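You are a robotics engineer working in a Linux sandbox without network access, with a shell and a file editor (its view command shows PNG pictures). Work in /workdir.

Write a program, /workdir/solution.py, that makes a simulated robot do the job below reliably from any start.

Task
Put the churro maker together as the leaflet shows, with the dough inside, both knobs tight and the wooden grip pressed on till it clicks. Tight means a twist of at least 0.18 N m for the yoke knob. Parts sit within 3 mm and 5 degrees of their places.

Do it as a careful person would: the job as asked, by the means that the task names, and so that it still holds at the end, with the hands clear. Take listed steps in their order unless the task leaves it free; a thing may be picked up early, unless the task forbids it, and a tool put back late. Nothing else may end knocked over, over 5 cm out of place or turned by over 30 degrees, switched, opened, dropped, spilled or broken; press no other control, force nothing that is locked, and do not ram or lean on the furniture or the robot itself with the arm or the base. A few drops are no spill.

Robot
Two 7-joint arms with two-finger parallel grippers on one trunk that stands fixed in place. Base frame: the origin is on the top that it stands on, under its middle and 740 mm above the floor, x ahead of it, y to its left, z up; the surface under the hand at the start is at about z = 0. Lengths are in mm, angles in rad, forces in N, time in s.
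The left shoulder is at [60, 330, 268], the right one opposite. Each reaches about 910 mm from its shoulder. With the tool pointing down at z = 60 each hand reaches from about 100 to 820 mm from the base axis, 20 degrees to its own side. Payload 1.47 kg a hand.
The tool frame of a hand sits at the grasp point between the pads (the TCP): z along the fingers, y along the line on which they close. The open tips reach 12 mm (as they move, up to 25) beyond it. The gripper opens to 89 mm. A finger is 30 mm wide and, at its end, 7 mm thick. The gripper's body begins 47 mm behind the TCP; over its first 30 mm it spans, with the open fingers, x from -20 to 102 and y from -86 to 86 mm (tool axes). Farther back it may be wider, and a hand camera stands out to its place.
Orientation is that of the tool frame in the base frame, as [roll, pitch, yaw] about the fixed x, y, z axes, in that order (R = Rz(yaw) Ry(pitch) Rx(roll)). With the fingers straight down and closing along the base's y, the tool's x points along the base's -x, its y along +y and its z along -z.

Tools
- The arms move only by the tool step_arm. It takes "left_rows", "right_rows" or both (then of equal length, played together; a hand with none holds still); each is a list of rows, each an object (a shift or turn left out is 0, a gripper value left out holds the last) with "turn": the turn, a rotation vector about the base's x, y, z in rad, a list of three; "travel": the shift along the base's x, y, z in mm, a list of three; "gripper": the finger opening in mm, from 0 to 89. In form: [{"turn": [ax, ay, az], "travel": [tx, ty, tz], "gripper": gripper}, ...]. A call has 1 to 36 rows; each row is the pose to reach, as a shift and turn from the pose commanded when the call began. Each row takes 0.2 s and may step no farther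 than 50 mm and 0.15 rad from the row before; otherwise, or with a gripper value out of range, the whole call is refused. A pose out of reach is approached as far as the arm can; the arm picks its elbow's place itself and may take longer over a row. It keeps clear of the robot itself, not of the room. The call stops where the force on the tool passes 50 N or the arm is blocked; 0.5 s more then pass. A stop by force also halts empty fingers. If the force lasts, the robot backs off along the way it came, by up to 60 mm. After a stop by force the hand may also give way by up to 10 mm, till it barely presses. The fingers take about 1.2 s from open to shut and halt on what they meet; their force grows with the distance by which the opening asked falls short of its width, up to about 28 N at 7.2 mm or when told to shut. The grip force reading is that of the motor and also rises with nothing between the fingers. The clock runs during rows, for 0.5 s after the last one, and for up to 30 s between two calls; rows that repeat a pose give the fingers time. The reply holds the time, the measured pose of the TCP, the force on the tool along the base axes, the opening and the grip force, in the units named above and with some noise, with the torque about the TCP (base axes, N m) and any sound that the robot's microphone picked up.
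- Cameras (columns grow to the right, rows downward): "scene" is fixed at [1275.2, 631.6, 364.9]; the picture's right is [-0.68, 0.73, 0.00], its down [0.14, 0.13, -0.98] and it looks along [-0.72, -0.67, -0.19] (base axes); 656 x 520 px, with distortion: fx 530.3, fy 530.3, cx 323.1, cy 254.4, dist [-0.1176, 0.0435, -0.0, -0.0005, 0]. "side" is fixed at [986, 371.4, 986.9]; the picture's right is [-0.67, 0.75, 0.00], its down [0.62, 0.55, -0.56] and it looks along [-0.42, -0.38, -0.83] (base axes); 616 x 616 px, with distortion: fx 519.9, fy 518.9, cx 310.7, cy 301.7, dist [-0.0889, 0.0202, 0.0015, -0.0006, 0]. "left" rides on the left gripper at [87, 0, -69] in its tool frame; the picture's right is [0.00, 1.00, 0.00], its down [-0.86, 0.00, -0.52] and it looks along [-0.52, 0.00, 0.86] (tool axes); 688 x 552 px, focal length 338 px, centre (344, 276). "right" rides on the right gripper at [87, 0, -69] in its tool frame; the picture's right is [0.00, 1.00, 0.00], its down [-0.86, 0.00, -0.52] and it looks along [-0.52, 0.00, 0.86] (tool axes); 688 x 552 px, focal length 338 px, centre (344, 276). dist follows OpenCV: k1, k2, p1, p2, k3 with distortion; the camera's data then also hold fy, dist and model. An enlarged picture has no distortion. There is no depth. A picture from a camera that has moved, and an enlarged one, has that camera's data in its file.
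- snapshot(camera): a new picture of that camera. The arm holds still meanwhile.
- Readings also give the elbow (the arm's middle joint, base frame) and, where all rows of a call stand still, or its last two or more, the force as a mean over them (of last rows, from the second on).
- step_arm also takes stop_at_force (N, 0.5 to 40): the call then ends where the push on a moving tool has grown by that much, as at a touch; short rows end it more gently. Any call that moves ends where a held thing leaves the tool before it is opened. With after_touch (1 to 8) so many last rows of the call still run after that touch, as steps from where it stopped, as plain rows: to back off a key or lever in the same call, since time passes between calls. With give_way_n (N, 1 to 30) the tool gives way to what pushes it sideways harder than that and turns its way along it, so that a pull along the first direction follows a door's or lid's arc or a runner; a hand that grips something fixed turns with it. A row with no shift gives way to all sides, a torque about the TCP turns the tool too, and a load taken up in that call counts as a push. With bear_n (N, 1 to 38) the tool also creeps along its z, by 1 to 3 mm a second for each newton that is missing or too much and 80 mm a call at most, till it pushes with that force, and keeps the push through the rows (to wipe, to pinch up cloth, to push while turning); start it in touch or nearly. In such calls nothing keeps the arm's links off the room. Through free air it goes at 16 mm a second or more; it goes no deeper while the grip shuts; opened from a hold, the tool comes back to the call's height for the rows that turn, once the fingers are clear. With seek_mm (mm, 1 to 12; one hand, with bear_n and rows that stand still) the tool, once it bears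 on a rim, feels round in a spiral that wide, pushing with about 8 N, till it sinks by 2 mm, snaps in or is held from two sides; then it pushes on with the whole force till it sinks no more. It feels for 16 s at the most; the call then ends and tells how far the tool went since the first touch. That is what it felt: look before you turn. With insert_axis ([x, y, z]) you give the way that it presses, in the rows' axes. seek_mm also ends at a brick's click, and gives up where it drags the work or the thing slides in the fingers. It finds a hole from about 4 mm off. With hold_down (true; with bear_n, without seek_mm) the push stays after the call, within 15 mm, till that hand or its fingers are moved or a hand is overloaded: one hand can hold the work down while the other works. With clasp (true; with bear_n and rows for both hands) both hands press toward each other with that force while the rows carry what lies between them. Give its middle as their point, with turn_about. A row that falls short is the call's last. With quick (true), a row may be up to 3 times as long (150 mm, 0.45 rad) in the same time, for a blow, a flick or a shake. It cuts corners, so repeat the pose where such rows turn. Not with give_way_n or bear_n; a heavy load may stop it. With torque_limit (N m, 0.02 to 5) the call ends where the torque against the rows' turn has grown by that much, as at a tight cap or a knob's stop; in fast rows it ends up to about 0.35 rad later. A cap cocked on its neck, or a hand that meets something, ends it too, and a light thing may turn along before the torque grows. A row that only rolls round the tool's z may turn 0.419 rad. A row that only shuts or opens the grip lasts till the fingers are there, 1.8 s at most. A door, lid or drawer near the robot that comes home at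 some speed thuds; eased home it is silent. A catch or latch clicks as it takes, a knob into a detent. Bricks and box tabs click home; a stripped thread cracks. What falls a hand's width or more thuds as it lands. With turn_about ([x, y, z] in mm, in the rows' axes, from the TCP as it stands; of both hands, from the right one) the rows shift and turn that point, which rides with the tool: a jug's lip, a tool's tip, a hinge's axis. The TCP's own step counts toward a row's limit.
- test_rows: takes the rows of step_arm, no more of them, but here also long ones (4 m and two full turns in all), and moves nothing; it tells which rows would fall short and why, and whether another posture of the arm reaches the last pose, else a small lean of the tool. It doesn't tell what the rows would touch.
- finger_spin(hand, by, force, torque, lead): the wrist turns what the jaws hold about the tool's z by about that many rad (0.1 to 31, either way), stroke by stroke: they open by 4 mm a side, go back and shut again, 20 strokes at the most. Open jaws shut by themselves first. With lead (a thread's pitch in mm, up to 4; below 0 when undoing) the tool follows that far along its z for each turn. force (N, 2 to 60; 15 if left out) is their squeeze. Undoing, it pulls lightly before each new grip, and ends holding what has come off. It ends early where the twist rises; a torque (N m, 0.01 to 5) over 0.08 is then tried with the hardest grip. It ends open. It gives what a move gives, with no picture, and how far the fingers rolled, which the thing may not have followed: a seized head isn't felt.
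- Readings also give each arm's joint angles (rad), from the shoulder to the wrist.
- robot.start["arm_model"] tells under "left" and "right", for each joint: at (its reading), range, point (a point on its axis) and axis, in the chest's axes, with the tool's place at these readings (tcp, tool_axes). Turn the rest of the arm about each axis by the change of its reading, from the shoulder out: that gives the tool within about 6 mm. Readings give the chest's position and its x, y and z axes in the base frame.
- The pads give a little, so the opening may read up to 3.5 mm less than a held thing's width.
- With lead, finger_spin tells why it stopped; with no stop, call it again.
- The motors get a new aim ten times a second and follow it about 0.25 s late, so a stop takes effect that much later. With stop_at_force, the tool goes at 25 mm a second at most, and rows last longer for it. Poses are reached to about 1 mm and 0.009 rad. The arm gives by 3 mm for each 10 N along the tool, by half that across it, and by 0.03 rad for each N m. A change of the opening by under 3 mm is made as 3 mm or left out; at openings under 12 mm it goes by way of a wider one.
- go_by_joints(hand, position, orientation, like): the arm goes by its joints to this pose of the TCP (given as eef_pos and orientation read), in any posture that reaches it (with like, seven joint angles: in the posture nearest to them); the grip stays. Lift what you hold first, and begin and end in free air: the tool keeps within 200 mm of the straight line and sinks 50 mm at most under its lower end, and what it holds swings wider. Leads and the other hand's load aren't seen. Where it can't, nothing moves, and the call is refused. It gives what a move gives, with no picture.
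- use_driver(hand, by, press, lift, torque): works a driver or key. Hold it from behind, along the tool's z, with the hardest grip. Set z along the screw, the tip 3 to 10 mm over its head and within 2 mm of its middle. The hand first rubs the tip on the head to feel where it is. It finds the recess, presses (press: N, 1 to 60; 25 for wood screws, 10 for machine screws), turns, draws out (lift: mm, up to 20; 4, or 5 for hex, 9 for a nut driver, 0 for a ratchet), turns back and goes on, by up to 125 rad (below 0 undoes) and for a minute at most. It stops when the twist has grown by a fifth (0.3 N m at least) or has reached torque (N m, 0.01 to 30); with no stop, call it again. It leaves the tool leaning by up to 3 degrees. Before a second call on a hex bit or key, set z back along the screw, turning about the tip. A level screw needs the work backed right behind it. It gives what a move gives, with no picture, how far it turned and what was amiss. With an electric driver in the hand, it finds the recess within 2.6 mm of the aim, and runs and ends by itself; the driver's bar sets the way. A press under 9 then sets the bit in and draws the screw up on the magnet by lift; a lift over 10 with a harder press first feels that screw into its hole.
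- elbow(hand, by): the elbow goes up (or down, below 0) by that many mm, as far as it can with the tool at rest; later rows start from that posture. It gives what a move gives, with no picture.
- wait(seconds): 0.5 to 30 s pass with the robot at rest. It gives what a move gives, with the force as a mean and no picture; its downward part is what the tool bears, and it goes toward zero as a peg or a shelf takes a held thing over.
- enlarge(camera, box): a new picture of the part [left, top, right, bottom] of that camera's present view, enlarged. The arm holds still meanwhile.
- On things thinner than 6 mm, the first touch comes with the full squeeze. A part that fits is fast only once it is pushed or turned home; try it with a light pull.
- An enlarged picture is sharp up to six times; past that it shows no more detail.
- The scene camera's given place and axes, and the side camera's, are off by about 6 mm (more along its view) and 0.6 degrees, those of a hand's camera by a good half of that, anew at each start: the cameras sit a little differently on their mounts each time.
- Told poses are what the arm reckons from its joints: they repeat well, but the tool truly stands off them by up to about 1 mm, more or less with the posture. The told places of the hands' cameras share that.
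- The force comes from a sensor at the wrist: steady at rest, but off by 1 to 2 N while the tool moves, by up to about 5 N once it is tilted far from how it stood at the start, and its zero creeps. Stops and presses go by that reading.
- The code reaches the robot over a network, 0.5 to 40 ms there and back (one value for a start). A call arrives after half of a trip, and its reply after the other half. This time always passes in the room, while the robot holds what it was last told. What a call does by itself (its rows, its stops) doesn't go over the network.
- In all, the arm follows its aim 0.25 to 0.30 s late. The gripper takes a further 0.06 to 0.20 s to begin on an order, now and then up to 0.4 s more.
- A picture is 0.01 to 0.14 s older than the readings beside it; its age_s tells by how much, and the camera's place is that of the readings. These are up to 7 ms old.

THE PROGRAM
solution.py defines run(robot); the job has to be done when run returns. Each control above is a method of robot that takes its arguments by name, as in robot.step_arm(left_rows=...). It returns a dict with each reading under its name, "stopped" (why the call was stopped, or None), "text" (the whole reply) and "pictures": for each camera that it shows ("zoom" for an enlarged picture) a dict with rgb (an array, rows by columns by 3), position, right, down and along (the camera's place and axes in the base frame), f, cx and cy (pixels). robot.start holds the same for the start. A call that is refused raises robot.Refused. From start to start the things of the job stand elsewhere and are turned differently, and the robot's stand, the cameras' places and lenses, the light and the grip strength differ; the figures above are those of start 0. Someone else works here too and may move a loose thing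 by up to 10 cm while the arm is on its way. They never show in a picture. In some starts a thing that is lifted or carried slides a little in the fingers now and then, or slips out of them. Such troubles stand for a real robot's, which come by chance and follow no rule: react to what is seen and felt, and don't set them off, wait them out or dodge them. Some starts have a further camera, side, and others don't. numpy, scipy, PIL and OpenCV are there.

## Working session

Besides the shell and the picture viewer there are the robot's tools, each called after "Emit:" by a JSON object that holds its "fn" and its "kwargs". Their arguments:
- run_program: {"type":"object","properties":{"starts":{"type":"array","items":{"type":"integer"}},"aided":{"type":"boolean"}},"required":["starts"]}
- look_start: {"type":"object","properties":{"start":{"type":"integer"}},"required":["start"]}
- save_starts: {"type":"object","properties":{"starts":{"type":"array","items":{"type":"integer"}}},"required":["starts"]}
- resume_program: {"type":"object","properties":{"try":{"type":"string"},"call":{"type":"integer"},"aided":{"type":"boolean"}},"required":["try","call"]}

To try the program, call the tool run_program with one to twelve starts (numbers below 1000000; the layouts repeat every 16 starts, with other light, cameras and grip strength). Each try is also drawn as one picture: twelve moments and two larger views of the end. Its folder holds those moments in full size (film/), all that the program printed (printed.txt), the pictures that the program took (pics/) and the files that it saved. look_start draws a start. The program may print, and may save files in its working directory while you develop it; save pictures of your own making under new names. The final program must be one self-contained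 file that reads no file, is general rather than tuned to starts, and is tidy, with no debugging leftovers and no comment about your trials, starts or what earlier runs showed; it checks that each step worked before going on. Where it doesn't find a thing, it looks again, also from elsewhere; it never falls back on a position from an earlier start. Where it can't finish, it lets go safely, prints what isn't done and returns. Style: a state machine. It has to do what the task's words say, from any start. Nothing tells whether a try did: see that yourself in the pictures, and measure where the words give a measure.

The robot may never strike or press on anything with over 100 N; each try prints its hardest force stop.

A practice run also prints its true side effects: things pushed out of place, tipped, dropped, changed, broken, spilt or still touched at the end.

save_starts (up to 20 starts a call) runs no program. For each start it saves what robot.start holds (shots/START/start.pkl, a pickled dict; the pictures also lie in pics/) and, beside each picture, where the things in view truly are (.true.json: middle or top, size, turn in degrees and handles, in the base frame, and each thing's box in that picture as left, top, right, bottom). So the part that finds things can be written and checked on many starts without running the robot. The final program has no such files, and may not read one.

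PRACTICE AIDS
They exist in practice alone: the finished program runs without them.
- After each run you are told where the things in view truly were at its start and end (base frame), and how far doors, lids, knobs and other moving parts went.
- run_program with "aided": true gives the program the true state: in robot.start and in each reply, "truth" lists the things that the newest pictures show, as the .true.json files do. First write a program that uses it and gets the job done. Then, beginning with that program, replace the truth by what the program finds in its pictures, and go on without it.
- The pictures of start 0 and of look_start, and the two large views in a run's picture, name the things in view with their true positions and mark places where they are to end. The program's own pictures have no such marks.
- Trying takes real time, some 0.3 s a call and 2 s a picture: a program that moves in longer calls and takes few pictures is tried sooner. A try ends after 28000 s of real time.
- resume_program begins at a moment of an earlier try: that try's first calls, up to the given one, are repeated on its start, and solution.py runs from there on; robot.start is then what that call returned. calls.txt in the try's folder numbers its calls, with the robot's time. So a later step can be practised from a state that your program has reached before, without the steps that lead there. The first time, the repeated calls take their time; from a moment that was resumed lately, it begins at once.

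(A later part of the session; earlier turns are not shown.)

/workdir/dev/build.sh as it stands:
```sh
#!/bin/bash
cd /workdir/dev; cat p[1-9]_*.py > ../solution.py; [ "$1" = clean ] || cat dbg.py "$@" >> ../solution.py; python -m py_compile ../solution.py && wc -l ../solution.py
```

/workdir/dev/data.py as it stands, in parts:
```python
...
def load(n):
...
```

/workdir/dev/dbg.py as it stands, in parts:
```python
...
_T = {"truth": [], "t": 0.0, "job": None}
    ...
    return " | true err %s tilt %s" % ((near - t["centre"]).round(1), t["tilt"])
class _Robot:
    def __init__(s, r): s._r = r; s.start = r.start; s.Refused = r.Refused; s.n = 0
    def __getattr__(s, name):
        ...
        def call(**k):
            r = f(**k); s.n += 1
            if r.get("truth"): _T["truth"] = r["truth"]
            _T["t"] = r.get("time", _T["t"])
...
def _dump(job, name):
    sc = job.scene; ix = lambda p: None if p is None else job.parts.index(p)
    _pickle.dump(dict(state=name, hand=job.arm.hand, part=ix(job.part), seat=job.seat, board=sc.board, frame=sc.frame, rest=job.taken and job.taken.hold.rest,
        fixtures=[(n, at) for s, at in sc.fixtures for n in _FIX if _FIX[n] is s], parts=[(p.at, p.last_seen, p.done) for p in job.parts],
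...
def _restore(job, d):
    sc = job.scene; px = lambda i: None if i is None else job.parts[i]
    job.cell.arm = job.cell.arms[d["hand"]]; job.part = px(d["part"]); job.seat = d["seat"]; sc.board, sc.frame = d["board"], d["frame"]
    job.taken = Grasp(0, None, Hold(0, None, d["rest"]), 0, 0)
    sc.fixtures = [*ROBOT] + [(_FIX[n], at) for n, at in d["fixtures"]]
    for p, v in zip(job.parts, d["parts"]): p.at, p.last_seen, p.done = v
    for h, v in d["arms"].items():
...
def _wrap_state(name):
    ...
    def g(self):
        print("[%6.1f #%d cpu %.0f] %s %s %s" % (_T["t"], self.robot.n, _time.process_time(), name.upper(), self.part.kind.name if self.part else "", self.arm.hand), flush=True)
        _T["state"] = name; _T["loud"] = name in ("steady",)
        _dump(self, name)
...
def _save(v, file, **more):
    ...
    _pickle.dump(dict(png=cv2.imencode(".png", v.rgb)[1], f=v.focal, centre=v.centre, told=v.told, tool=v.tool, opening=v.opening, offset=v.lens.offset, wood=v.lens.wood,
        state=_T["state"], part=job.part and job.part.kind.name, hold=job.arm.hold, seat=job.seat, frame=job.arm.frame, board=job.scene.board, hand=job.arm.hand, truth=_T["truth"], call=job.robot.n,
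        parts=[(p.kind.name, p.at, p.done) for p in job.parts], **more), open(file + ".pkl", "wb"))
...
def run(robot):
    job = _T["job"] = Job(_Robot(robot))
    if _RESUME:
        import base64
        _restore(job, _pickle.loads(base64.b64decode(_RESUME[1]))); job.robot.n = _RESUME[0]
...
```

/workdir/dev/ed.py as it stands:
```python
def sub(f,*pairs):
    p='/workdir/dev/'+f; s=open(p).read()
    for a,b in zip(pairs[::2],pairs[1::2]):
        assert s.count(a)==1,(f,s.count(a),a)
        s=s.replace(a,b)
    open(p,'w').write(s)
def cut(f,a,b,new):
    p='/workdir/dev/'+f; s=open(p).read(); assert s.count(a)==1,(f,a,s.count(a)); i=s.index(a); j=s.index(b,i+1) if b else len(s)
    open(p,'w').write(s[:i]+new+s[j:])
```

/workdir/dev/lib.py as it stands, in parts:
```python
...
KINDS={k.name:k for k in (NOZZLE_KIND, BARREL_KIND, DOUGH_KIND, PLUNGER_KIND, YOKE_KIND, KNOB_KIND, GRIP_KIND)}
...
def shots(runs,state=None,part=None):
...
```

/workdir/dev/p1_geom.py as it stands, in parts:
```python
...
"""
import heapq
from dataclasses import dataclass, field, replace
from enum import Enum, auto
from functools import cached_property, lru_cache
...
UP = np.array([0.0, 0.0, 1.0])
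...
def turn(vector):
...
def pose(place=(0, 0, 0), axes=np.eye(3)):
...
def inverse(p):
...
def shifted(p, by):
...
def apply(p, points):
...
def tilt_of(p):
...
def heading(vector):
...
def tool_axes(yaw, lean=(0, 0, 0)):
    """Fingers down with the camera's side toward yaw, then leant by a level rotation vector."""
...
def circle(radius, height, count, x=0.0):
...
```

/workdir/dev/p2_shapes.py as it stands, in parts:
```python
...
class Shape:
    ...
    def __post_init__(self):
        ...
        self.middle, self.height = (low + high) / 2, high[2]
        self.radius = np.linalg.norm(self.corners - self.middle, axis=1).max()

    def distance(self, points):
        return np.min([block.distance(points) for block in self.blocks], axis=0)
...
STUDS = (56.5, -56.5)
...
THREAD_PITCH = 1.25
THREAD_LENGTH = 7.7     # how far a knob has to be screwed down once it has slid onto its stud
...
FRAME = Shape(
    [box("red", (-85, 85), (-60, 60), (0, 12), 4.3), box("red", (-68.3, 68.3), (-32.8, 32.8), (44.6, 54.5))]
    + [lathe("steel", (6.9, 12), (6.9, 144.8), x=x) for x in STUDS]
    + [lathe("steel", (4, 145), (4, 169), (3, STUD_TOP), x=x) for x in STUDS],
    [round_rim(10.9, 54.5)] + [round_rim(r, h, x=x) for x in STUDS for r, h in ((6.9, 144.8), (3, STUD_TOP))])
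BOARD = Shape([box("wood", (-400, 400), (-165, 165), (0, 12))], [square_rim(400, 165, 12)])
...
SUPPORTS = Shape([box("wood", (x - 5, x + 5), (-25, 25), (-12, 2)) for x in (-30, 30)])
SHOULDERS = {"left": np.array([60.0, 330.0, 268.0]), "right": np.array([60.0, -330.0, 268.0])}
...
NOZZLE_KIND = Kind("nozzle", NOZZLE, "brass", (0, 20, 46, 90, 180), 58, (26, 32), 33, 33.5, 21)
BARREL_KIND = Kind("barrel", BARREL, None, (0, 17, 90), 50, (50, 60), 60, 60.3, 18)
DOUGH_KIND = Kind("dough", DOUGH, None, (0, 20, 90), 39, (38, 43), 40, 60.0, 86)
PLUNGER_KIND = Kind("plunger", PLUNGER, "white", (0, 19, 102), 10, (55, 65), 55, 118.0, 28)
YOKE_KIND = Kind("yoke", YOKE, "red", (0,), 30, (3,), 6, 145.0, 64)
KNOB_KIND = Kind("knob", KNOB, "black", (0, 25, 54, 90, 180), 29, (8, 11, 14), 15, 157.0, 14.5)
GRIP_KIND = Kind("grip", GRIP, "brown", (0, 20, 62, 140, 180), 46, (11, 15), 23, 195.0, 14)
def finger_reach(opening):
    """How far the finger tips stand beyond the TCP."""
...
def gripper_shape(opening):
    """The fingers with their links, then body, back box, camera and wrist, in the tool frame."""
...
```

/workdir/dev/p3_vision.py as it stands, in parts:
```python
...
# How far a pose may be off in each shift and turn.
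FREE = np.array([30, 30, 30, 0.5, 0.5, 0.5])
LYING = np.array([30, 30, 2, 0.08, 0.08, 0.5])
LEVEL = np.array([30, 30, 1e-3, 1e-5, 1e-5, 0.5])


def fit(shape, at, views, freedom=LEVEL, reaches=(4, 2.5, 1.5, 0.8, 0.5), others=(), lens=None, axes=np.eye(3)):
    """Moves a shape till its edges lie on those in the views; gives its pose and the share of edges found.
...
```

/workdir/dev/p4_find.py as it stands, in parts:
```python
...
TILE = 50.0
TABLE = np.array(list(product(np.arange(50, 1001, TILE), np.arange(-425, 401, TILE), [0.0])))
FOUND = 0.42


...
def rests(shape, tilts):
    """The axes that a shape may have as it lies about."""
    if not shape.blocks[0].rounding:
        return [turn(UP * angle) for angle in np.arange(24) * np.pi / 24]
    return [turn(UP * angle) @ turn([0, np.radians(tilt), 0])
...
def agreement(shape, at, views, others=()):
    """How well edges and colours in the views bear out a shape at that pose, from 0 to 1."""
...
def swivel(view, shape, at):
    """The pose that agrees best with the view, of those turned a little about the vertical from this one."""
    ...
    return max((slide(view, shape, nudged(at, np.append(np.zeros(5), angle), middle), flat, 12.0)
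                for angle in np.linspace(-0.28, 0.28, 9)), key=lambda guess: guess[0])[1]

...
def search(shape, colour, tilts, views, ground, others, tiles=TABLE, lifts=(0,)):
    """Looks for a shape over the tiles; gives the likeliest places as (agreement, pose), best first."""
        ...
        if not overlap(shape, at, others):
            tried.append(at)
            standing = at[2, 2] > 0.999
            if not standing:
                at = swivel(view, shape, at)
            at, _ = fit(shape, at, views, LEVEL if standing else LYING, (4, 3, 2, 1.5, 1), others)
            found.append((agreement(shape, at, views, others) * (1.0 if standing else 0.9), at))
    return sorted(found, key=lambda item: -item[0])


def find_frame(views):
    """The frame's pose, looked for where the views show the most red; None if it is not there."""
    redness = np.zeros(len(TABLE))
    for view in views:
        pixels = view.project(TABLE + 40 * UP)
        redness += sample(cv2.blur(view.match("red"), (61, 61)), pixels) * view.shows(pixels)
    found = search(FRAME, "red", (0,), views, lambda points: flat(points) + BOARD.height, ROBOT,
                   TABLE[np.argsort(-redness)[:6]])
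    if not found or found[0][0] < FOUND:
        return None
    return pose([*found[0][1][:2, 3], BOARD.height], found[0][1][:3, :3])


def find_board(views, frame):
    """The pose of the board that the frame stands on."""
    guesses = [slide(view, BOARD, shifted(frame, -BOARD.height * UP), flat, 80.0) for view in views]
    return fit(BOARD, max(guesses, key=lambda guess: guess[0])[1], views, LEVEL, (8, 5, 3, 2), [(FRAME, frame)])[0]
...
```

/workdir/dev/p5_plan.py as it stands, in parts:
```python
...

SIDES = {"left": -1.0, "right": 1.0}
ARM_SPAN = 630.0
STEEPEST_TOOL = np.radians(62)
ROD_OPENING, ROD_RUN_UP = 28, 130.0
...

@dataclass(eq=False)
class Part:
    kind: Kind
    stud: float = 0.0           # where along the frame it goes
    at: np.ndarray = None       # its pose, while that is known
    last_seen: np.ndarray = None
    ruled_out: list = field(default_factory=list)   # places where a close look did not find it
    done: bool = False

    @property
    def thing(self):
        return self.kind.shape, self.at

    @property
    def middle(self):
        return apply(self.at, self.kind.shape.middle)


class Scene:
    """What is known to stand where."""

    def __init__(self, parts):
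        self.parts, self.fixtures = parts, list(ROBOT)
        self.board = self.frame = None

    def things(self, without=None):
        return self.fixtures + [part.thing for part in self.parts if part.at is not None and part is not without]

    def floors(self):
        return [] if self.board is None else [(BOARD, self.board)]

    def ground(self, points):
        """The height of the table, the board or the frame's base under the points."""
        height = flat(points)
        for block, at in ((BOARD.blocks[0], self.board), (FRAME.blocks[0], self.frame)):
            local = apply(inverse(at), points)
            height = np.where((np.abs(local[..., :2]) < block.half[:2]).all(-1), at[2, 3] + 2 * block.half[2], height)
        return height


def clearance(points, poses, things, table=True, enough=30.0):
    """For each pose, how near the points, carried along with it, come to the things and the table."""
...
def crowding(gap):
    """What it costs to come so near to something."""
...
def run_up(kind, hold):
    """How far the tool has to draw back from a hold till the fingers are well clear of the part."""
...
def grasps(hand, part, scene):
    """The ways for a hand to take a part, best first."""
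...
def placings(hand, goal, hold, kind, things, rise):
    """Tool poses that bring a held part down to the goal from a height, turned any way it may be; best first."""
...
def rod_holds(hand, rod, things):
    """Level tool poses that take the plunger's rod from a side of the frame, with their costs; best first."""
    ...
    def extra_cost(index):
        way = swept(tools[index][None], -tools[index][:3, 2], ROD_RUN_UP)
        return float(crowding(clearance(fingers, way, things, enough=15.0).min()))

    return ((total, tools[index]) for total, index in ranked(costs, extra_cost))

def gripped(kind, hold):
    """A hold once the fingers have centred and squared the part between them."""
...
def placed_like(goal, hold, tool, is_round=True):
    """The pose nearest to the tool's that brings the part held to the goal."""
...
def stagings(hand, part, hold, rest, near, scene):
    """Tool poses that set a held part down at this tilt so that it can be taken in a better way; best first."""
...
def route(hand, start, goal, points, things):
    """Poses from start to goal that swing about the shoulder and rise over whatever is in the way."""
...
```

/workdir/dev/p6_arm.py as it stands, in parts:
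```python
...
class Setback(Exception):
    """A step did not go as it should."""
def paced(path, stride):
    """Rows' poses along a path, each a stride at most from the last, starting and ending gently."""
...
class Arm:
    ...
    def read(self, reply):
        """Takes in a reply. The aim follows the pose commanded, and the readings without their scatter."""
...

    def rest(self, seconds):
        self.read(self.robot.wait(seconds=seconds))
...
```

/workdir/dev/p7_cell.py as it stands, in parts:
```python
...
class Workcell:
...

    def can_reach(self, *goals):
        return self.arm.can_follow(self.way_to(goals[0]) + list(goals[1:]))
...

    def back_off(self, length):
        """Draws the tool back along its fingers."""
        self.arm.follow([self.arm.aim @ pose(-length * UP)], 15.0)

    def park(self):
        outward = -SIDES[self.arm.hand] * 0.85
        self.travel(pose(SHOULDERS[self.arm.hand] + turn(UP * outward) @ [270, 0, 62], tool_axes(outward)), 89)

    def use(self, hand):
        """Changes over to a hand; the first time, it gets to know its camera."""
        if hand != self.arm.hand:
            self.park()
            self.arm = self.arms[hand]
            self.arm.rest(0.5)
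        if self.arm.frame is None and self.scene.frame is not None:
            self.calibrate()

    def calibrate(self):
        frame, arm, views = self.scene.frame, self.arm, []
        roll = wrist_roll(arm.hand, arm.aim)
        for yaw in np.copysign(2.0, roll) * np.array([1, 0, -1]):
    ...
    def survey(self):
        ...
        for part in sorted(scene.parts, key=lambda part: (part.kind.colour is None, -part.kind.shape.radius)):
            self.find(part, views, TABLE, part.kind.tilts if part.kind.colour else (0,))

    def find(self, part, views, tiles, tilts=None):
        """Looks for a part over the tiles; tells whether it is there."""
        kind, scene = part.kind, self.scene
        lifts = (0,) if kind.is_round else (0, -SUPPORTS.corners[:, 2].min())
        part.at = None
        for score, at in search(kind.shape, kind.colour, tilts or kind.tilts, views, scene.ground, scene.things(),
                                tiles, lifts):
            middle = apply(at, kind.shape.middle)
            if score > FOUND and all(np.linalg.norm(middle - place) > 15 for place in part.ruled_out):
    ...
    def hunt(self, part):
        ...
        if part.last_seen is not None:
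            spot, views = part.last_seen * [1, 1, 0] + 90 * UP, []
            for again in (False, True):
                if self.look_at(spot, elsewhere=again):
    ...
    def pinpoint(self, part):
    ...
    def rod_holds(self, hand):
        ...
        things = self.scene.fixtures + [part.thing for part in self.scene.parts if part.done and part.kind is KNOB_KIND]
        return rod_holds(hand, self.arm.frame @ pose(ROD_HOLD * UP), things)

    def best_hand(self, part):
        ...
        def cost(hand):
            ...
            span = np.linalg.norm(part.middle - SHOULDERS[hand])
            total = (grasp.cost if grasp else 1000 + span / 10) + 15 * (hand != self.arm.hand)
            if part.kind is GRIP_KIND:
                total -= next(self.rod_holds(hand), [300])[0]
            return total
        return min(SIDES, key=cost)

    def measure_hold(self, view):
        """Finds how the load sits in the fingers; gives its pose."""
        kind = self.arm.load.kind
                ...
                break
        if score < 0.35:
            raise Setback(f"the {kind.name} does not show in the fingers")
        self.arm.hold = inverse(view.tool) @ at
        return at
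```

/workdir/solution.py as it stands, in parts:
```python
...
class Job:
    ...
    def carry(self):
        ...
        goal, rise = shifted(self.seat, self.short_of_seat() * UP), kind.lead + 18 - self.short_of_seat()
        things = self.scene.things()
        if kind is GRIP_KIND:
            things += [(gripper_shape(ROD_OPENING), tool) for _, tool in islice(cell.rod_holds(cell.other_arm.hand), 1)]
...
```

```bash
cd /workdir/dev; mkdir -p bak; cp p*.py dbg.py bak/; cat > p8_job.py <<'E'


# ---------------------------------------------------------------- the job

TOUCH = 7.0             # the push that counts as meeting something
DOUGH_SQUEEZE = 5.5     # how far the fingers press into the dough: about half the force that would dent it
KNOB_TORQUE = 0.3       # N m
HARDEST_PRESS = 48.0
MOST_ATTEMPTS = 16      # for each part

MATES = {BARREL_KIND: NOZZLE_KIND, DOUGH_KIND: BARREL_KIND, PLUNGER_KIND: BARREL_KIND, GRIP_KIND: PLUNGER_KIND}
# How far beyond its seat the hand aims with a part (8 for the others), and how far short it may stop (3).
OVERSHOOT = {DOUGH_KIND: 0.0, PLUNGER_KIND: 2.0, GRIP_KIND: 2.0}
SLACK = {KNOB_KIND: 2.5, GRIP_KIND: 5.0}


class State(Enum):
    SURVEY = auto()
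    NEXT_PART = auto()
    LOCATE = auto()
    GRASP = auto()
    LIFT = auto()
    SET_DOWN = auto()
    CARRY = auto()
    INSERT = auto()
    TIGHTEN = auto()
    HOLD_ROD = auto()
    PRESS = auto()
    RELEASE = auto()
    VERIFY = auto()
    RECOVER = auto()
    GIVE_UP = auto()
    FINISH = auto()
    END = auto()


class Job:
    """The state machine. Each state is the method of its name, which gives the next state."""

    def __init__(self, robot):
        self.robot = robot
        self.parts = [Part(NOZZLE_KIND), Part(BARREL_KIND), Part(DOUGH_KIND), Part(PLUNGER_KIND), Part(YOKE_KIND),
                      Part(KNOB_KIND, STUDS[0]), Part(KNOB_KIND, STUDS[1]), Part(GRIP_KIND)]
        self.cell = Workcell(robot, self.parts)
        self.scene = self.cell.scene
        self.part = self.parts[0]
        self.taken = None       # the grasp by which the part is held
        self.rod_hold = None    # the other hand's pose, from when it sets out for the plunger's rod

    @property
    def arm(self):
        return self.cell.arm

    def run(self):
        state = State.SURVEY
        while state is not State.END:
            try:
                state = getattr(self, state.name.lower())()
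            except (Setback, self.robot.Refused) as trouble:
                print(f"{state.name}: {trouble}")
                self.part.attempts += 1
                if state is State.GIVE_UP:
                    state = State.FINISH
                elif state is State.FINISH:
                    state = State.END
                else:
                    state = State.RECOVER if self.part.attempts < MOST_ATTEMPTS else State.GIVE_UP
        missing = [part.kind.name for part in self.parts if not part.done]
        print("Not done: " + ", ".join(missing) if missing else "The churro maker is put together.")

    def survey(self):
        self.cell.survey()
        return State.NEXT_PART

    def next_part(self):
        waiting = [part for part in self.parts if not part.done]
        if not waiting:
            return State.FINISH
        self.part = waiting[0]
        self.part.seat = self.part.seat_in(self.arm.frame)
        return State.LOCATE if self.part.attempts < MOST_ATTEMPTS else State.GIVE_UP

    def locate(self):
        cell, part = self.cell, self.part
        part.attempts += 1
        for _ in range(6):
            if part.at is None:
                cell.hunt(part)
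            cell.use(cell.best_hand(part))
            if not cell.pinpoint(part):
                continue
            part.done = part.is_home
            if part.done:
                return State.NEXT_PART
            if cell.best_hand(part) == self.arm.hand:
                return State.GRASP
        raise Setback(f"the {part.kind.name} is not where it seemed to be")

    def grasp(self):
        cell, arm, part, kind = self.cell, self.arm, self.part, self.part.kind
        options = islice(grasps(arm.hand, part, self.scene), 12)
        grasp = next((grasp for grasp in options if cell.can_reach(grasp.before, grasp.tool)), None)
        if grasp is None:
            cell.doubt(arm.hand, part)
            raise Setback(f"there is no way to take the {kind.name}")
        cell.travel(grasp.before, grasp.opening)
        view, others = arm.close_up(apply(part.at, kind.shape.corners), 12), self.scene.things(without=part)
        at, _ = fit(kind.shape, part.at, [view], LEVEL, (3, 2, 1.2, 0.8), others)
        if agreement(kind.shape, at, [view], others) < 0.3:
            part.at = None
            raise Setback(f"the {kind.name} is no longer where it was")
        tool = shifted(grasp.tool, apply(at, kind.shape.middle) - part.middle)
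        part.at = at
        arm.follow([tool @ pose((10 - grasp.run_up) * UP)], 10.0)
        if arm.feel([tool], 4.0, TOUCH) and not arm.is_at(tool, 2.0):
            raise Setback(f"the fingers met something on their way to the {kind.name}")
        if kind is DOUGH_KIND:
            arm.set_fingers(kind.width)
        arm.set_fingers(kind.width - DOUGH_SQUEEZE if kind is DOUGH_KIND else 0)
        if not self.is_gripping():
            raise Setback(f"the fingers did not close on the {kind.name}")
        arm.load, arm.hold, self.taken = part, gripped(kind, inverse(arm.tool) @ at), grasp
        return State.LIFT

    def is_gripping(self):
        arm, kind = self.arm, self.part.kind
        return -6 < arm.opening - kind.width < 2.5 and arm.squeeze > (1.0 if kind is DOUGH_KIND else 8.0)

    def check_grip(self):
        if not self.is_gripping():
            raise Setback(f"the {self.part.kind.name} has slipped out")

    def lift(self):
        """Lifts the part, or takes it off its seat; a knob or a grip that holds on there is left on."""
        arm, part, kind, start = self.arm, self.part, self.part.kind, self.arm.aim
        on_seat, part.at, part.ruled_out = part.is_on_seat, None, []
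        if not on_seat:
            arm.follow([shifted(start, 30 * UP)], 10.0)
        elif arm.feel([shifted(start, (kind.lead + 18) * UP)], 2.0, TOUCH) and self.is_gripping():
            arm.follow([start], 5.0)
            part.fast = kind is GRIP_KIND
            return State.TIGHTEN if kind is KNOB_KIND else State.RELEASE
        self.check_grip()
        part.fast = False
        return State.CARRY if self.taken.hold.rest is None else State.SET_DOWN

    def set_down(self):
        """Puts the part on a free spot of the board, from where it can be taken in a better way."""
        cell, arm, part, kind = self.cell, self.arm, self.part, self.part.kind
        cell.measure_hold(arm.close_up(arm.load_corners, 10))
        tools = stagings(arm.hand, part, arm.hold, self.taken.hold.rest or 0.0, arm.aim[:3, 3], self.scene)
        tool = next((tool for tool in islice(tools, 12) if cell.can_reach(shifted(tool, 30 * UP), tool)), None)
        if tool is None:
            raise Setback(f"there is no room to set the {kind.name} down")
        cell.travel(shifted(tool, 30 * UP))
        self.check_grip()
        goal = tool @ arm.hold
        cell.measure_hold(arm.close_up(arm.load_corners, 10))
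        tool = placed_like(goal, arm.hold, tool, kind.is_round)
        arm.follow([shifted(tool, 10 * UP)], 10.0)
        arm.feel([shifted(tool, -0.5 * UP)], 1.5, 4.0)
        self.let_go()
        return State.NEXT_PART

    def let_go(self):
        arm, part = self.arm, self.part
        part.at = arm.tool @ arm.hold
        part.last_seen = part.middle
        arm.set_fingers(min(89, part.kind.width + RELEASE))
        arm.load = None
        arm.back_off(run_up(part.kind, arm.hold))

    def carry(self):
        cell, arm, part, kind = self.cell, self.arm, self.part, self.part.kind
        part.seat, things = part.seat_in(arm.frame), self.scene.things()
        if kind is GRIP_KIND:
            things += [(gripper_shape(ROD_OPENING), tool) for _, tool in islice(cell.rod_holds(OTHER[arm.hand]), 1)]
        goal, rise = shifted(part.seat, self.short_of_seat() * UP), kind.lead + 18 - self.short_of_seat()
        tools = placings(arm.hand, goal, arm.hold, kind, things, rise)
        tool = next((tool for tool in islice(tools, 12) if cell.can_reach(shifted(tool, rise * UP), tool)), None)
        if tool is None:
            cell.doubt(arm.hand, part)
            raise Setback(f"there is no way to put the {kind.name} in")
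        cell.travel(shifted(tool, rise * UP))
        self.check_grip()
        return State.INSERT

    def short_of_seat(self):
        """How far above its seat the part in hand is to be let go or worked on."""
        kind = self.part.kind
        if kind is DOUGH_KIND:
            return kind.lead + 2 - (self.arm.hold[2, 3] - finger_reach(kind.width - DOUGH_SQUEEZE))
        return THREAD_LENGTH if kind is KNOB_KIND else 0.0

    def sight_seat(self):
        """Measures the part and what it goes onto in one picture; gives the tool's pose that would seat it."""
        arm, part, kind = self.arm, self.part, self.part.kind
        mate = next((other for other in self.parts if other.kind is MATES.get(kind)), None)
        shape, at = (mate.kind.shape, mate.seat_in(arm.frame)) if mate else (FRAME, arm.frame)
        mouth = apply(part.seat, circle(25 if mate else 60, kind.lead, 8))
        view = arm.close_up(np.vstack([arm.load_corners, mouth]), 10)
        others = [(kind.shape, self.cell.measure_hold(view))]
        others += [other.thing for other in self.parts if other.done and other is not mate]
        found, _ = fit(shape, at, [view], SEATED, (3, 2, 1.2, 0.8, 0.5), others)
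        if agreement(shape, found, [view], others) < 0.3:
            if mate:
                mate.done = False
            raise Setback(f"the place for the {kind.name} does not show")
        part.seat[:2, 3] = apply(found, [part.stud, 0, 0])[:2]
        return placed_like(part.seat, arm.hold, arm.aim, kind.is_round)

    def insert(self):
        arm, kind = self.arm, self.part.kind
        for _ in range(3):
            tool = self.sight_seat()
            above, short = shifted(tool, (kind.lead + 4) * UP), self.short_of_seat()
            arm.follow([above], 5.0)
            arm.follow([above], 5.0)
            arm.feel([shifted(tool, (short - OVERSHOOT.get(kind, 8.0)) * UP)], 2.0, TOUCH)
            self.check_grip()
            if arm.tool[2, 3] - tool[2, 3] - short < SLACK.get(kind, 3.0):
                return {KNOB_KIND: State.TIGHTEN, GRIP_KIND: State.HOLD_ROD}.get(kind, State.RELEASE)
            arm.follow([shifted(tool, (kind.lead + 18) * UP)], 10.0)
        raise Setback(f"the {kind.name} does not go in")

    def tighten(self):
        arm, stopped = self.arm, None
        for _ in range(5):
            stopped = arm.read(self.robot.finger_spin(hand=arm.hand, by=31, lead=THREAD_PITCH, torque=KNOB_TORQUE))
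            if stopped:
                break
        self.part.fast = "twist" in (stopped or "")
        if not self.part.fast:
            raise Setback(stopped or "the knob turns without getting tight")
        return State.RELEASE

    def hold_rod(self):
        """The other hand takes the plunger's rod, since the press on the grip would crush the dough under it."""
        cell, back = self.cell, pose(-ROD_RUN_UP * UP)
        tools = [tool for _, tool in cell.rod_holds(OTHER[self.arm.hand])]
        cell.doubt(self.arm.hand, self.part)
        with cell.other_hand() as helper:
            tool = next((tool for tool in tools if cell.can_reach(tool @ back, tool)), None)
            if tool is None:
                raise Setback("the other hand cannot get at the rod")
            self.rod_hold = tool
            cell.travel(tool @ back, ROD_OPENING)
            helper.follow([tool @ pose(-45 * UP)], 15.0)
            helper.follow([tool @ pose(-40 * UP)], 5.0)
            if helper.feel([tool], 4.0, TOUCH):
                raise Setback("the fingers met something on their way to the rod")
            helper.set_fingers(0)
            if abs(helper.opening - PLUNGER_KIND.width) > 4:
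                raise Setback("the fingers did not close on the rod")
        return State.PRESS

    def press(self):
        """The hands go toward each other by turns, in steps that match how far each gives, till the grip clicks."""
        arm, helper, start = self.arm, self.cell.arms[OTHER[self.arm.hand]], self.arm.aim
        for mover, step in 16 * [(helper, 1.5 * UP), (arm, -2.5 * UP)]:
            stopped = mover.play([shifted(mover.aim, step / 2), shifted(mover.aim, step)])
            self.part.fast = mover.heard("snap", "click")
            if stopped or self.part.fast or abs(mover.force[2]) > HARDEST_PRESS:
                break
        arm.play([shifted(arm.aim, max(start[2, 3] - arm.aim[2, 3], 0) / 2 * UP)])
        if not self.part.fast:
            arm.set_fingers(GRIP_KIND.width + RELEASE)
            raise Setback("the grip does not click")
        return State.RELEASE

    def free_rod(self):
        if self.rod_hold is not None:
            with self.cell.other_hand() as helper:
                if helper.is_at(self.rod_hold, 60.0, 0.2):
                    helper.play(paced([helper.aim, shifted(helper.aim, (self.rod_hold - helper.aim)[2, 3] * UP)], 3.0))
                    helper.set_fingers(ROD_OPENING)
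                    helper.back_off(ROD_RUN_UP)
                self.rod_hold = None
                self.cell.park()

    def release(self):
        self.let_go()
        self.free_rod()
        return State.VERIFY

    def verify(self):
        """A look from where the hand stands; if that leaves a doubt, the part is located anew."""
        part, shape = self.part, self.part.kind.shape
        view = self.arm.close_up(apply(part.seat, shape.corners), 12)
        score, at = search_seat(shape, part.seat, 0, [view], self.scene.things(without=part))
        part.at = at if score > SEEN_ON_SEAT else part.seat
        part.done = score > SEEN_ON_SEAT and part.is_home
        if not part.done:
            print(f"VERIFY: the {part.kind.name} is not seen in its place")
        return State.NEXT_PART

    def recover(self):
        """Gets the hands clear, with the part if it is still held and comes away freely."""
        cell, arm, part = self.cell, self.arm, self.part
        self.free_rod()
        arm.rest(0.5)
        if arm.load and self.is_gripping():
            part.mishandlings += 1
            if part.mishandlings % 3 and not arm.feel([shifted(arm.aim, 30 * UP)], 3.0, TOUCH):
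                return State.SET_DOWN
            self.lower_and_let_go()
        else:
            if arm.load:
                part.last_seen, arm.load = apply(arm.tool @ arm.hold, part.kind.shape.middle), None
            arm.set_fingers(min(89, max(arm.opening, part.kind.width) + RELEASE))
            arm.back_off(40)
        if part.attempts % 4 == 3:
            cell.park()
        return State.NEXT_PART if self.scene.is_surveyed else State.SURVEY

    def lower_and_let_go(self):
        """Lowers the part straight down till it meets something, and leaves it there."""
        arm = self.arm
        arm.feel([shifted(arm.aim, -(arm.load_corners[:, 2].min() + 3) * UP)], 3.0, 4.0)
        self.let_go()

    def give_up(self):
        self.free_rod()
        if self.arm.load and self.is_gripping():
            self.lower_and_let_go()
        self.arm.load = None
        self.arm.set_fingers(min(89, max(self.arm.opening, self.part.kind.width) + RELEASE))
        self.arm.back_off(40)
        return State.FINISH

    def finish(self):
        self.cell.park()
        return State.END


def run(robot):
    Job(robot).run()
E
cat > x.py <<'E'
from ed import *
sub('p1_geom.py','import heapq\n','import heapq\nfrom contextlib import contextmanager\n')
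sub('p3_vision.py','LEVEL = np.array([30, 30, 1e-3, 1e-5, 1e-5, 0.5])\n','''LEVEL = np.array([30, 30, 1e-3, 1e-5, 1e-5, 0.5])
SEATED = np.array([5, 5, 1e-3, 1e-5, 1e-5, 0.01])
CAUGHT = np.array([5, 5, 4, 0.05, 0.05, 0.01])
''','FREE = np.array([30, 30, 30, 0.5, 0.5, 0.5])\n','','LYING = np.array([30, 30, 2, 0.08, 0.08, 0.5])','ASKEW = np.array([30, 30, 4, 0.15, 0.15, 0.5])')
cut('p4_find.py','''            tried.append(at)
''','def find_frame(views)','''            tried.append(at)
            standing = at[2, 2] > 0.999
            if not (standing and shape.is_round):
                at = swivel(view, shape, at)
            at, _ = fit(shape, at, views, LEVEL, (4, 3, 2, 1.5, 1), others)
            found.append((agreement(shape, at, views, others) * (1.0 if standing else 0.92), at))
    found.sort(key=lambda item: -item[0])
    for score, at in found[:4]:
        if score > 0.2 and found[0][0] < 0.75:
            for _ in range(2):
                at, _ = fit(shape, at, views, ASKEW, (5, 4, 3, 2, 1.5, 1), others)
            found.append((0.85 * agreement(shape, at, views, others), at))
    return sorted(found, key=lambda item: -item[0])


def search_seat(shape, seat, lead, views, others):
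    """Looks for a shape in its seat or caught up to lead above it; gives the best agreement and its pose."""
    found = []
    for rise, freedom, doubt in [(0, SEATED, 0.0)] + [(rise, CAUGHT, 0.05) for rise in np.arange(0, lead + 1, 5)]:
        at, _ = fit(shape, shifted(seat, rise * UP), views, freedom, (3, 2, 1.2, 0.8), others)
        found.append((agreement(shape, at, views, others) - doubt, at))
    return max(found, key=lambda item: item[0])


''')
sub('p4_find.py','FOUND = 0.42\n','FOUND, SEEN_ON_SEAT = 0.42, 0.5     # the agreement that it takes\n','    if not shape.blocks[0].rounding:\n        return [turn(UP * angle) for angle in np.arange(24) * np.pi / 24]','    if not shape.is_round:\n        return [turn(UP * angle) for angle in np.arange(24) * np.pi / 24]',
'''for angle in np.linspace(-0.28, 0.28, 9))''','''for angle in np.linspace(-0.28, 0.28, 9))''')
sub('p2_shapes.py','''    @property
    def is_round(self):
        return self.shape.blocks[0].rounding > 0
''','''    @property
    def is_round(self):
        return self.shape.is_round
''','''        self.radius = np.linalg.norm(self.corners - self.middle, axis=1).max()
''','''        self.radius = np.linalg.norm(self.corners - self.middle, axis=1).max()
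        self.is_round = self.blocks[0].rounding > 0
''')
cut('p5_plan.py','@dataclass(eq=False)\nclass Part:','class Scene:','''@dataclass(eq=False)
class Part:
    kind: Kind
    stud: float = 0.0               # where along the frame it goes
    at: np.ndarray = None           # its pose, while that is known
    last_seen: np.ndarray = None
    ruled_out: list = field(default_factory=list)   # places where a close look did not find it
    seat: np.ndarray = None         # the pose that it is to end in, once its turn has come
    fast: bool = False              # screwed tight or clicked on
    done: bool = False
    attempts: int = 0
    mishandlings: int = 0           # setbacks while it was held
    doubts: dict = field(default_factory=lambda: dict.fromkeys(SIDES, 0.0))     # a cost for each hand that failed it

    @property
    def thing(self):
        return self.kind.shape, self.at

    @property
    def middle(self):
        return apply(self.at, self.kind.shape.middle)

    def seat_in(self, frame):
        return frame @ pose([self.stud, 0, self.kind.seat])

    @property
    def is_on_seat(self):
        """Whether it is lined up with its place, all the way down or not."""
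        off = self.at[:3, 3] - self.seat[:3, 3]
        return np.hypot(*off[:2]) < 6 and -8 < off[2] < self.kind.lead + 6 and tilt_of(self.at) < 0.25

    @property
    def is_home(self):
        off = np.linalg.norm(self.at[:3, 3] - self.seat[:3, 3])
        return (off < (4.5 if self.kind is DOUGH_KIND else 3.0) and tilt_of(self.at) < np.radians(5)
                and (self.fast or self.kind not in (KNOB_KIND, GRIP_KIND)))


''')
sub('p5_plan.py','        self.board = self.frame = None\n','        self.board = self.frame = None\n        self.is_surveyed = False\n',
'SIDES = {"left": -1.0, "right": 1.0}\n','SIDES = {"left": -1.0, "right": 1.0}\nOTHER = {"left": "right", "right": "left"}\n',
'''        return float(crowding(clearance(fingers, way, things, enough=15.0).min()))

    return ((total''','''        elbow_room = clearance([[0, 0, -200], [0, 0, -300]], way, things, False, 200.0).min()
        return float(crowding(clearance(fingers, way, things, enough=15.0).min())) + 0.5 * (200 - elbow_room)

    return ((total''')
sub('p6_arm.py','''    def rest(self, seconds):''','''    def back_off(self, length):
        """Draws the tool back along its fingers, as far as the arm can."""
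        poses = paced([self.aim, self.aim @ pose(-length * UP)], 15.0)
        self.play(poses + poses[-1:])

    def go_by_joints(self, goal):
        """Goes to a pose in the posture nearest to the one that the arm started in."""
        self.read(self.robot.go_by_joints(
            hand=self.hand, position=goal[:3, 3].tolist(), like=list(self.robot.start[self.hand + "_joint angles"]),
            orientation=Rotation.from_matrix(goal[:3, :3]).as_euler("xyz").tolist()))

    def heard(self, *sounds):
        return any(line.startswith("heard") and sound in line
                   for line in self.reply["text"].splitlines() for sound in sounds)

    @property
    def load_corners(self):
        return apply(self.tool @ self.hold, self.load.kind.shape.corners)

    def rest(self, seconds):''')
cut('p7_cell.py','    @property\n    def other_arm','    def can_reach','''    @contextmanager
    def other_hand(self):
        """Lets the other arm work for a while, with this one staying as it is."""
        self.arm = self.arms[OTHER[self.arm.hand]]
        try:
            self.arm.rest(0.5)
            yield self.arm
        finally:
            self.arm = self.arms[OTHER[self.arm.hand]]

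    def way_to(self, goal):
        arm = self.arm
        points = gripper_shape(round(arm.opening)).skin
        if arm.load:
            points = np.vstack([points, apply(arm.hold, arm.load.kind.shape.skin)])
        return route(arm.hand, arm.aim, goal, points, self.scene.things() + [LOOSE_LAYER])

''')
cut('p7_cell.py','    def back_off(self','    def use(self','''    def park(self):
        """Takes the hand out of the way; from high up, by the joints if the usual way is barred."""
        arm, outward = self.arm, -SIDES[self.arm.hand] * 0.85
        goal = pose(SHOULDERS[arm.hand] + turn(UP * outward) @ [270, 0, 62], tool_axes(outward))
        try:
            self.travel(goal)
        except Setback:
            arm.play(paced([arm.aim, pose([*arm.aim[:2, 3], 340], arm.aim[:3, :3])], 15.0))
            if arm.tool[2, 3] < 250:
                raise
            arm.go_by_joints(goal)

''')
sub('p7_cell.py','''            self.find(part, views, TABLE, part.kind.tilts if part.kind.colour else (0,))
''','''            self.find(part, views, TABLE, part.kind.tilts if part.kind.colour else (0,))
            if part.kind is YOKE_KIND and part.at is not None and part.at[2, 3] > scene.ground(part.middle) + 6:
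                scene.fixtures.append((SUPPORTS, part.at))
        scene.is_surveyed = True
''',
'''        for score, at in search(kind.shape, kind.colour, tilts or kind.tilts, views, scene.ground, scene.things(),
                                tiles, lifts):
''','''        found = search(kind.shape, kind.colour, tilts or kind.tilts, views, scene.ground, scene.things(), tiles, lifts)
        if part.seat is not None and np.linalg.norm((tiles - part.seat[:3, 3])[:, :2], axis=1).min() < TILE:
            score, at = search_seat(kind.shape, part.seat, kind.lead, views, scene.things())
            found = sorted(found + [(score, at)] * int(score > SEEN_ON_SEAT), key=lambda item: -item[0])
        for score, at in found:
''',
'''            total = (grasp.cost if grasp else 1000 + span / 10) + 15 * (hand != self.arm.hand)
            if part.kind is GRIP_KIND:
                total -= next(self.rod_holds(hand), [300])[0]
            return total
''','''            helping = next(self.rod_holds(OTHER[hand]), [300])[0] if part.kind is GRIP_KIND else 0
            return (grasp.cost if grasp else 1000 + span / 10) + helping + part.doubts[hand] + 15 * (hand != self.arm.hand)
''',
'''            spot, views = part.last_seen * [1, 1, 0] + 90 * UP, []
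''','''            spot, views = part.last_seen * [1, 1, 0] + 90 * UP, []
''')
for f in ('p8_job.py',):
    s=open(f).read().replace('cell.doubt(arm.hand, part)','part.doubts[arm.hand] += 150').replace('cell.doubt(self.arm.hand, self.part)','self.part.doubts[self.arm.hand] += 150'); open(f,'w').write(s)
s=open('dbg.py').read()
s=s.replace('seat=job.seat, frame=job.arm.frame','seat=job.part.seat, frame=job.arm.frame').replace('seat=job.seat, board','seat=job.part.seat, board').replace('job.seat = d["seat"]; ','')
s=s.replace('job.part = px(d["part"]); ','job.part = px(d["part"] or 0); job.part.seat = d["seat"]; sc.is_surveyed = True; ')
s=s.replace('p.at, p.last_seen, p.done = v','p.at, p.last_seen, p.done = v; p.fast = p.done').replace('name in ("steady",)','name in ("press",)')
s=s.replace('''            r = f(**k); s.n += 1
''','''            r = _inject(f, k) if name == "step_arm" else f(**k); s.n += 1
''').replace('class _Robot:','''_DROPS = {"chance": 0.0, "had": set(), "only": None, "share": None}
def _inject(f, k):
    job = _T["job"]; arm = job.arm; rows = k.get(arm.hand + "_rows", [])
    if _DROPS["chance"] and arm.load and _T["state"] == "carry" and len(rows) > 8 and id(arm.load) not in _DROPS["had"]:
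        _DROPS["had"].add(id(arm.load)); rnd = _DROPS["rnd"]
        if rnd.random() < _DROPS["chance"] and (not _DROPS["only"] or arm.load.kind.name in _DROPS["only"]):
            i = int(len(rows) * (_DROPS["share"] or rnd.uniform(0.15, 0.8))); rows = rows[:i + 2]
            rows[i:] = [dict(r, gripper=min(89, arm.load.kind.width + 25)) for r in rows[i:]]
            r = dict(f(**{arm.hand + "_rows": rows})); r["stopped"] = "INJECTED drop"; print("    INJECTED drop at", r[arm.hand + "_eef_pos"])
            return r
    return f(**k)
class _Robot:''').replace('''    job = _T["job"] = Job(_Robot(robot))
''','''    job = _T["job"] = Job(_Robot(robot))
    _DROPS["rnd"] = np.random.default_rng(int(robot.start["pictures"]["right"]["rgb"].sum()))
''')
open('dbg.py','w').write(s)
E
python3 x.py; ./build.sh; export OMP_NUM_THREADS=1; cat t_ver.py; cat t_find.py; python3 -m pyflakes ../solution.py 2>&1 | head
```

```text
1904 ../solution.py
from lib import *
import sys
np.set_printoptions(precision=1,suppress=True,linewidth=200)
S=list(shots(sys.argv[1:],['verify'])); ims=[]
for d in S:
    k=KINDS[d['part']]; v=d['view']; seat=d['seat'].copy(); seat[2,3]=12+k.seat
    others=[(FRAME,d['frame'])]+[(KINDS[n].shape,at) for n,at,done in d['parts'] if done]
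    at,q=fit(k.shape,seat,[v],LEVEL,(3,2,1.2,.8),others)
    print(k.name,at[:3,3]-seat[:3,3],'%.2f'%agreement(k.shape,at,[v],others)); ims.append(draw(v,[(k.shape,at)],others))
sheet(ims[:16],4,470)
from lib import *
import time,sys
np.set_printoptions(precision=2,suppress=True,linewidth=170)
K={'star nozzle':NOZZLE_KIND,'yoke bar':YOKE_KIND,'plunger grip':GRIP_KIND,'plunger':PLUNGER_KIND,'dough barrel':BARREL_KIND,'roll of dough':DOUGH_KIND,'yoke knob':KNOB_KIND}
ims=[]
for n in (list(map(int,sys.argv[1:])) or ALL):
    d,V,Fs=calibrated(n); F=Fs['right']; vs=[v for t,h,v,s in V if t.startswith('survey')]
    vs[1].learn_wood(); t0=time.time()
    B=shifted(F,[0,30,-12]); ground=lambda P: 12.0*(BOARD.distance(apply(inverse(B),P*[1,1,0]+UP*6))<0)
    Lf=find_leaflet(vs)
    others=[(FRAME,F)]+ROBOT+([(LEAFLET,Lf)] if Lf is not None else [])
    line='%2d leaf %s %.0f %.1fs'%(n,Lf[:2,3].round(),np.degrees(heading(Lf[:,0])),time.time()-t0)
    r=search(RING,None,(0,),vs,ground,others,TABLE[ground(TABLE)>0]); line+=' ring %.2f %s'%(r[0][0],(r[0][1][:3,3]-F[:3,3]).round()); others.append((RING,r[0][1]))
    for name,k in K.items():
        T=[t for t in d['truth'] if t['name']==name]; t0=time.time()
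        r=search(k.shape,k.colour,(0,) if k.colour is None else k.tilts,vs,ground,others,lifts=(0,12) if k is YOKE_KIND else (0,))
        err=[min(np.linalg.norm(apply(at,k.shape.middle)-t['centre']) for t in T) for s,at in r]
        good=[max([(s,e,np.degrees(tilt_of(at))-t['tilt']) for (s,at),e in zip(r,err) if np.linalg.norm(apply(at,k.shape.middle)-t['centre'])<15]+[(0,0,0)]) for t in T]
        line+=' | %s %s /%.2f %.0fs'%(k.name[:3],' '.join('%.2f(%.0f%s)'%(s,e,' T%.0f'%dt if abs(dt)>8 else '') for s,e,dt in good),max([s for (s,at),e in zip(r,err) if e>15]+[0]),time.time()-t0)
        if k is KNOB_KIND: line+=str([(round(s,2),apply(at,k.shape.middle).round().tolist(),round(np.degrees(tilt_of(at)))) for (s,at),e in zip(r,err) if e>15 and s>.45][:1])
        if r: others.append((k.shape,r[0][1]))
    print(line,flush=True)
    if len(ims)<6: ims+=[draw(v,others[:1]+others[4:]+[(BOARD,B)]) for v in vs]
sheet(ims,3,660)
python3.13: No module named pyflakes
```

```bash
cd /workdir/dev; cat > x.py <<'E'
from ed import *
sub('p4_find.py','return pose([*found[0][1][:2, 3], BOARD.height], found[0][1][:3, :3])','at = found[0][1]\n    return pose([*at[:2, 3], BOARD.height], turn(UP * heading(at[:, 0])))')
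sub('p8_job.py','''        if part.attempts % 4 == 3:
            cell.park()
''','''        cell.park()
''','''        self.part.seat = self.part.seat_in(self.arm.frame)
        return State.LOCATE''','''        self.part.seat = self.part.seat_in(self.scene.frame)
        return State.LOCATE''',
'''            cell.use(cell.best_hand(part))
''','''            cell.use(cell.best_hand(part))
            part.seat = part.seat_in(self.arm.frame)
''',
'''        part.seat, things = part.seat_in(arm.frame), self.scene.things()
''','''        things = self.scene.things()
''',
'''        cell.measure_hold(arm.close_up(arm.load_corners, 10))
        tool = placed_like(goal, arm.hold, tool, kind.is_round)
        arm.follow([shifted(tool, 10 * UP)], 10.0)
        arm.feel([shifted(tool, -0.5 * UP)], 1.5, 4.0)
''','''        doubt = 0.5 if cell.measure_hold(arm.close_up(arm.load_corners, 10)) else 15.0
        tool = placed_like(goal, arm.hold, tool, kind.is_round)
        arm.follow([shifted(tool, (10 + doubt) * UP)], 10.0)
        arm.feel([shifted(tool, -doubt * UP)], 1.5, 4.0)
''',
'''        others = [(kind.shape, self.cell.measure_hold(view))]
''','''        if not self.cell.measure_hold(view):
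            raise Setback(f"the {kind.name} does not show in the fingers")
        others = [(kind.shape, arm.tool @ arm.hold)]
''')
sub('p7_cell.py','''        if score < 0.35:
            raise Setback(f"the {kind.name} does not show in the fingers")
        self.arm.hold = inverse(view.tool) @ at
        return at
''','''        if score > 0.35:
            self.arm.hold = inverse(view.tool) @ at
        return score > 0.35
''','sits in the fingers; gives its pose.','sits in the fingers; tells whether it shows there.',
'self.arm.frame @ pose(ROD_HOLD * UP)','self.scene.frame @ pose(ROD_HOLD * UP)')
E
python3 x.py; export OMP_NUM_THREADS=1; cat > t_ver.py <<'E'
from lib import *
import sys
np.set_printoptions(precision=1,suppress=True,linewidth=200)
order=['nozzle','barrel','dough','plunger','yoke','knob','grip']
for run in sys.argv[1:]:
  for d in shots([run],['verify']):
    k=KINDS[d['part']]; v=d['view']; seat=d['seat'].copy(); seat[2,3]=12+k.seat
    others=[(FRAME,d['frame'])]+[(KINDS[n].shape,at) for n,at,done in d['parts'] if done]
    s,at=search_seat(k.shape,seat,0,[v],others); s2,at2=search_seat(k.shape,seat,k.lead,[v],others)
    line='%s %-8s %.2f %s %.1f | %.2f %s'%(run,k.name,s,at[:3,3]-seat[:3,3],np.degrees(tilt_of(at)),s2,at2[:3,3]-seat[:3,3])
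    if k.name!='grip':
        n=KINDS[order[order.index(k.name)+1]]; sn=d['frame']@pose([56.5*(n.name=='knob'),0,n.seat])
        s3,at3=search_seat(n.shape,sn,n.lead,[v],others+[(k.shape,at)]); line+=' | absent %s %.2f %s'%(n.name,s3,at3[:3,3]-sn[:3,3])
    print(line)
E
python3 t_ver.py 018_start52 018_start58 018_start53
```

```text
018_start52 nozzle   0.87 [0.8 0.1 0. ] 0.0 | 0.87 [0.8 0.1 0. ] | absent barrel 0.00 [1.  0.2 0. ]
018_start52 barrel   0.93 [ 0.6 -0.1  0. ] 0.0 | 0.93 [ 0.6 -0.1  0. ] | absent dough 0.13 [ 0.5 -0.9 65.1]
018_start52 dough    0.90 [ 0.2  0.9 -0. ] 0.0 | 0.90 [ 0.2  0.9 -0. ] | absent plunger 0.06 [ 2.6  1.1 24.7]
018_start52 plunger  0.83 [0.9 0.5 0. ] 0.0 | 0.83 [0.9 0.5 0. ] | absent yoke 0.15 [-0.2 -0.7  0. ]
018_start52 yoke     0.84 [0.7 0.3 1.8] 0.6 | 0.84 [0.7 0.3 1.8] | absent knob 0.09 [ 0.6 -0.4 -0. ]
018_start52 knob     0.71 [ 2.2 -1.3  3. ] 0.2 | 0.71 [ 2.2 -1.3  3. ] | absent grip 0.00 [0. 0. 0.]
018_start52 knob     0.72 [-0.1 -0.2  0. ] 0.0 | 0.72 [-0.1 -0.2  0. ] | absent grip 0.00 [ 1.6 -0.5 -0. ]
018_start52 grip     0.37 [ 1.  -1.7 -0. ] 0.0 | 0.37 [ 1.  -1.7 -0. ]
018_start58 nozzle   0.87 [0.5 0.5 1. ] 0.4 | 0.87 [0.5 0.5 1. ] | absent barrel 0.00 [1.  0.4 0. ]
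018_start58 barrel   0.89 [ 0.3 -0.1  0. ] 0.0 | 0.89 [ 0.3 -0.1  0. ] | absent dough 0.10 [ 1.8  2.  66.7]
018_start58 dough    0.94 [ 0.1 -0.1 -0. ] 0.0 | 0.94 [ 0.1 -0.1 -0. ] | absent plunger 0.05 [ 2.2  1.6 24.8]
018_start58 plunger  0.80 [-0.2 -0.3  0. ] 0.0 | 0.80 [-0.2 -0.3  0. ] | absent yoke 0.12 [ 0. -1. -0.]
018_start58 yoke     0.84 [0.5 0.4 2.3] 0.5 | 0.85 [0.6 0.4 2.4] | absent knob 0.09 [ 0.3 -0.   0. ]
018_start58 knob     0.74 [0.8 0.5 0. ] 0.0 | 0.74 [0.8 0.5 0. ] | absent grip 0.00 [0. 0. 0.]
018_start58 knob     0.75 [1.3 0.6 0. ] 0.0 | 0.75 [1.3 0.6 0. ] | absent grip 0.04 [ 0.7 -0.8 -0. ]
018_start58 grip     0.85 [-1.1 -0.2 -0.9] 1.3 | 0.85 [-1.1 -0.2 -0.9]
018_start53 nozzle   0.90 [0.1 0.4 0. ] 0.0 | 0.90 [0.1 0.4 0. ] | absent barrel 0.00 [0.1 0.4 0. ]
018_start53 barrel   0.93 [0.2 0.4 0. ] 0.0 | 0.93 [0.2 0.4 0. ] | absent dough 0.11 [ 0.2  0.5 65.2]
018_start53 dough    0.61 [ 3.1  1.9 -0. ] 0.5 | 0.61 [ 3.1  1.9 -0. ] | absent plunger 0.06 [ 2.9  0.2 24.9]
```

```bash
cd /workdir/dev; cat > x.py <<'E'
from ed import *
sub('p5_plan.py','''        off = np.linalg.norm(self.at[:3, 3] - self.seat[:3, 3])
        return (off < (4.5 if self.kind is DOUGH_KIND else 3.0) and tilt_of(self.at) < np.radians(5)
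                and (self.fast or self.kind not in (KNOB_KIND, GRIP_KIND)))
''','''        off = self.at[:3, 3] - self.seat[:3, 3]
        return (np.hypot(*off[:2]) < (5 if self.kind is DOUGH_KIND else 3) and abs(off[2]) < 4
                and tilt_of(self.at) < np.radians(5) and (self.fast or self.kind not in (KNOB_KIND, GRIP_KIND)))
''')
E
python3 x.py; echo '_DROPS["chance"] = 0.35' > inj.py; ./build.sh inj.py; cat > /workdir/dev/log.sh <<'E'
#!/bin/bash
# log.sh RUN: states and troubles only
grep -v "^    \(fit_\|#\|at \|cost\|search\)" /workdir/runs/$1*/printed.txt | grep -v "NEXT_PART\|RELEASE\|VERIFY \|LIFT \|CARRY \|INSERT \|GRASP " | sed 's/ cpu [0-9]*//' | cut -c1-${2:-150}
E
chmod +x log.sh
```

```text
1907 ../solution.py
```

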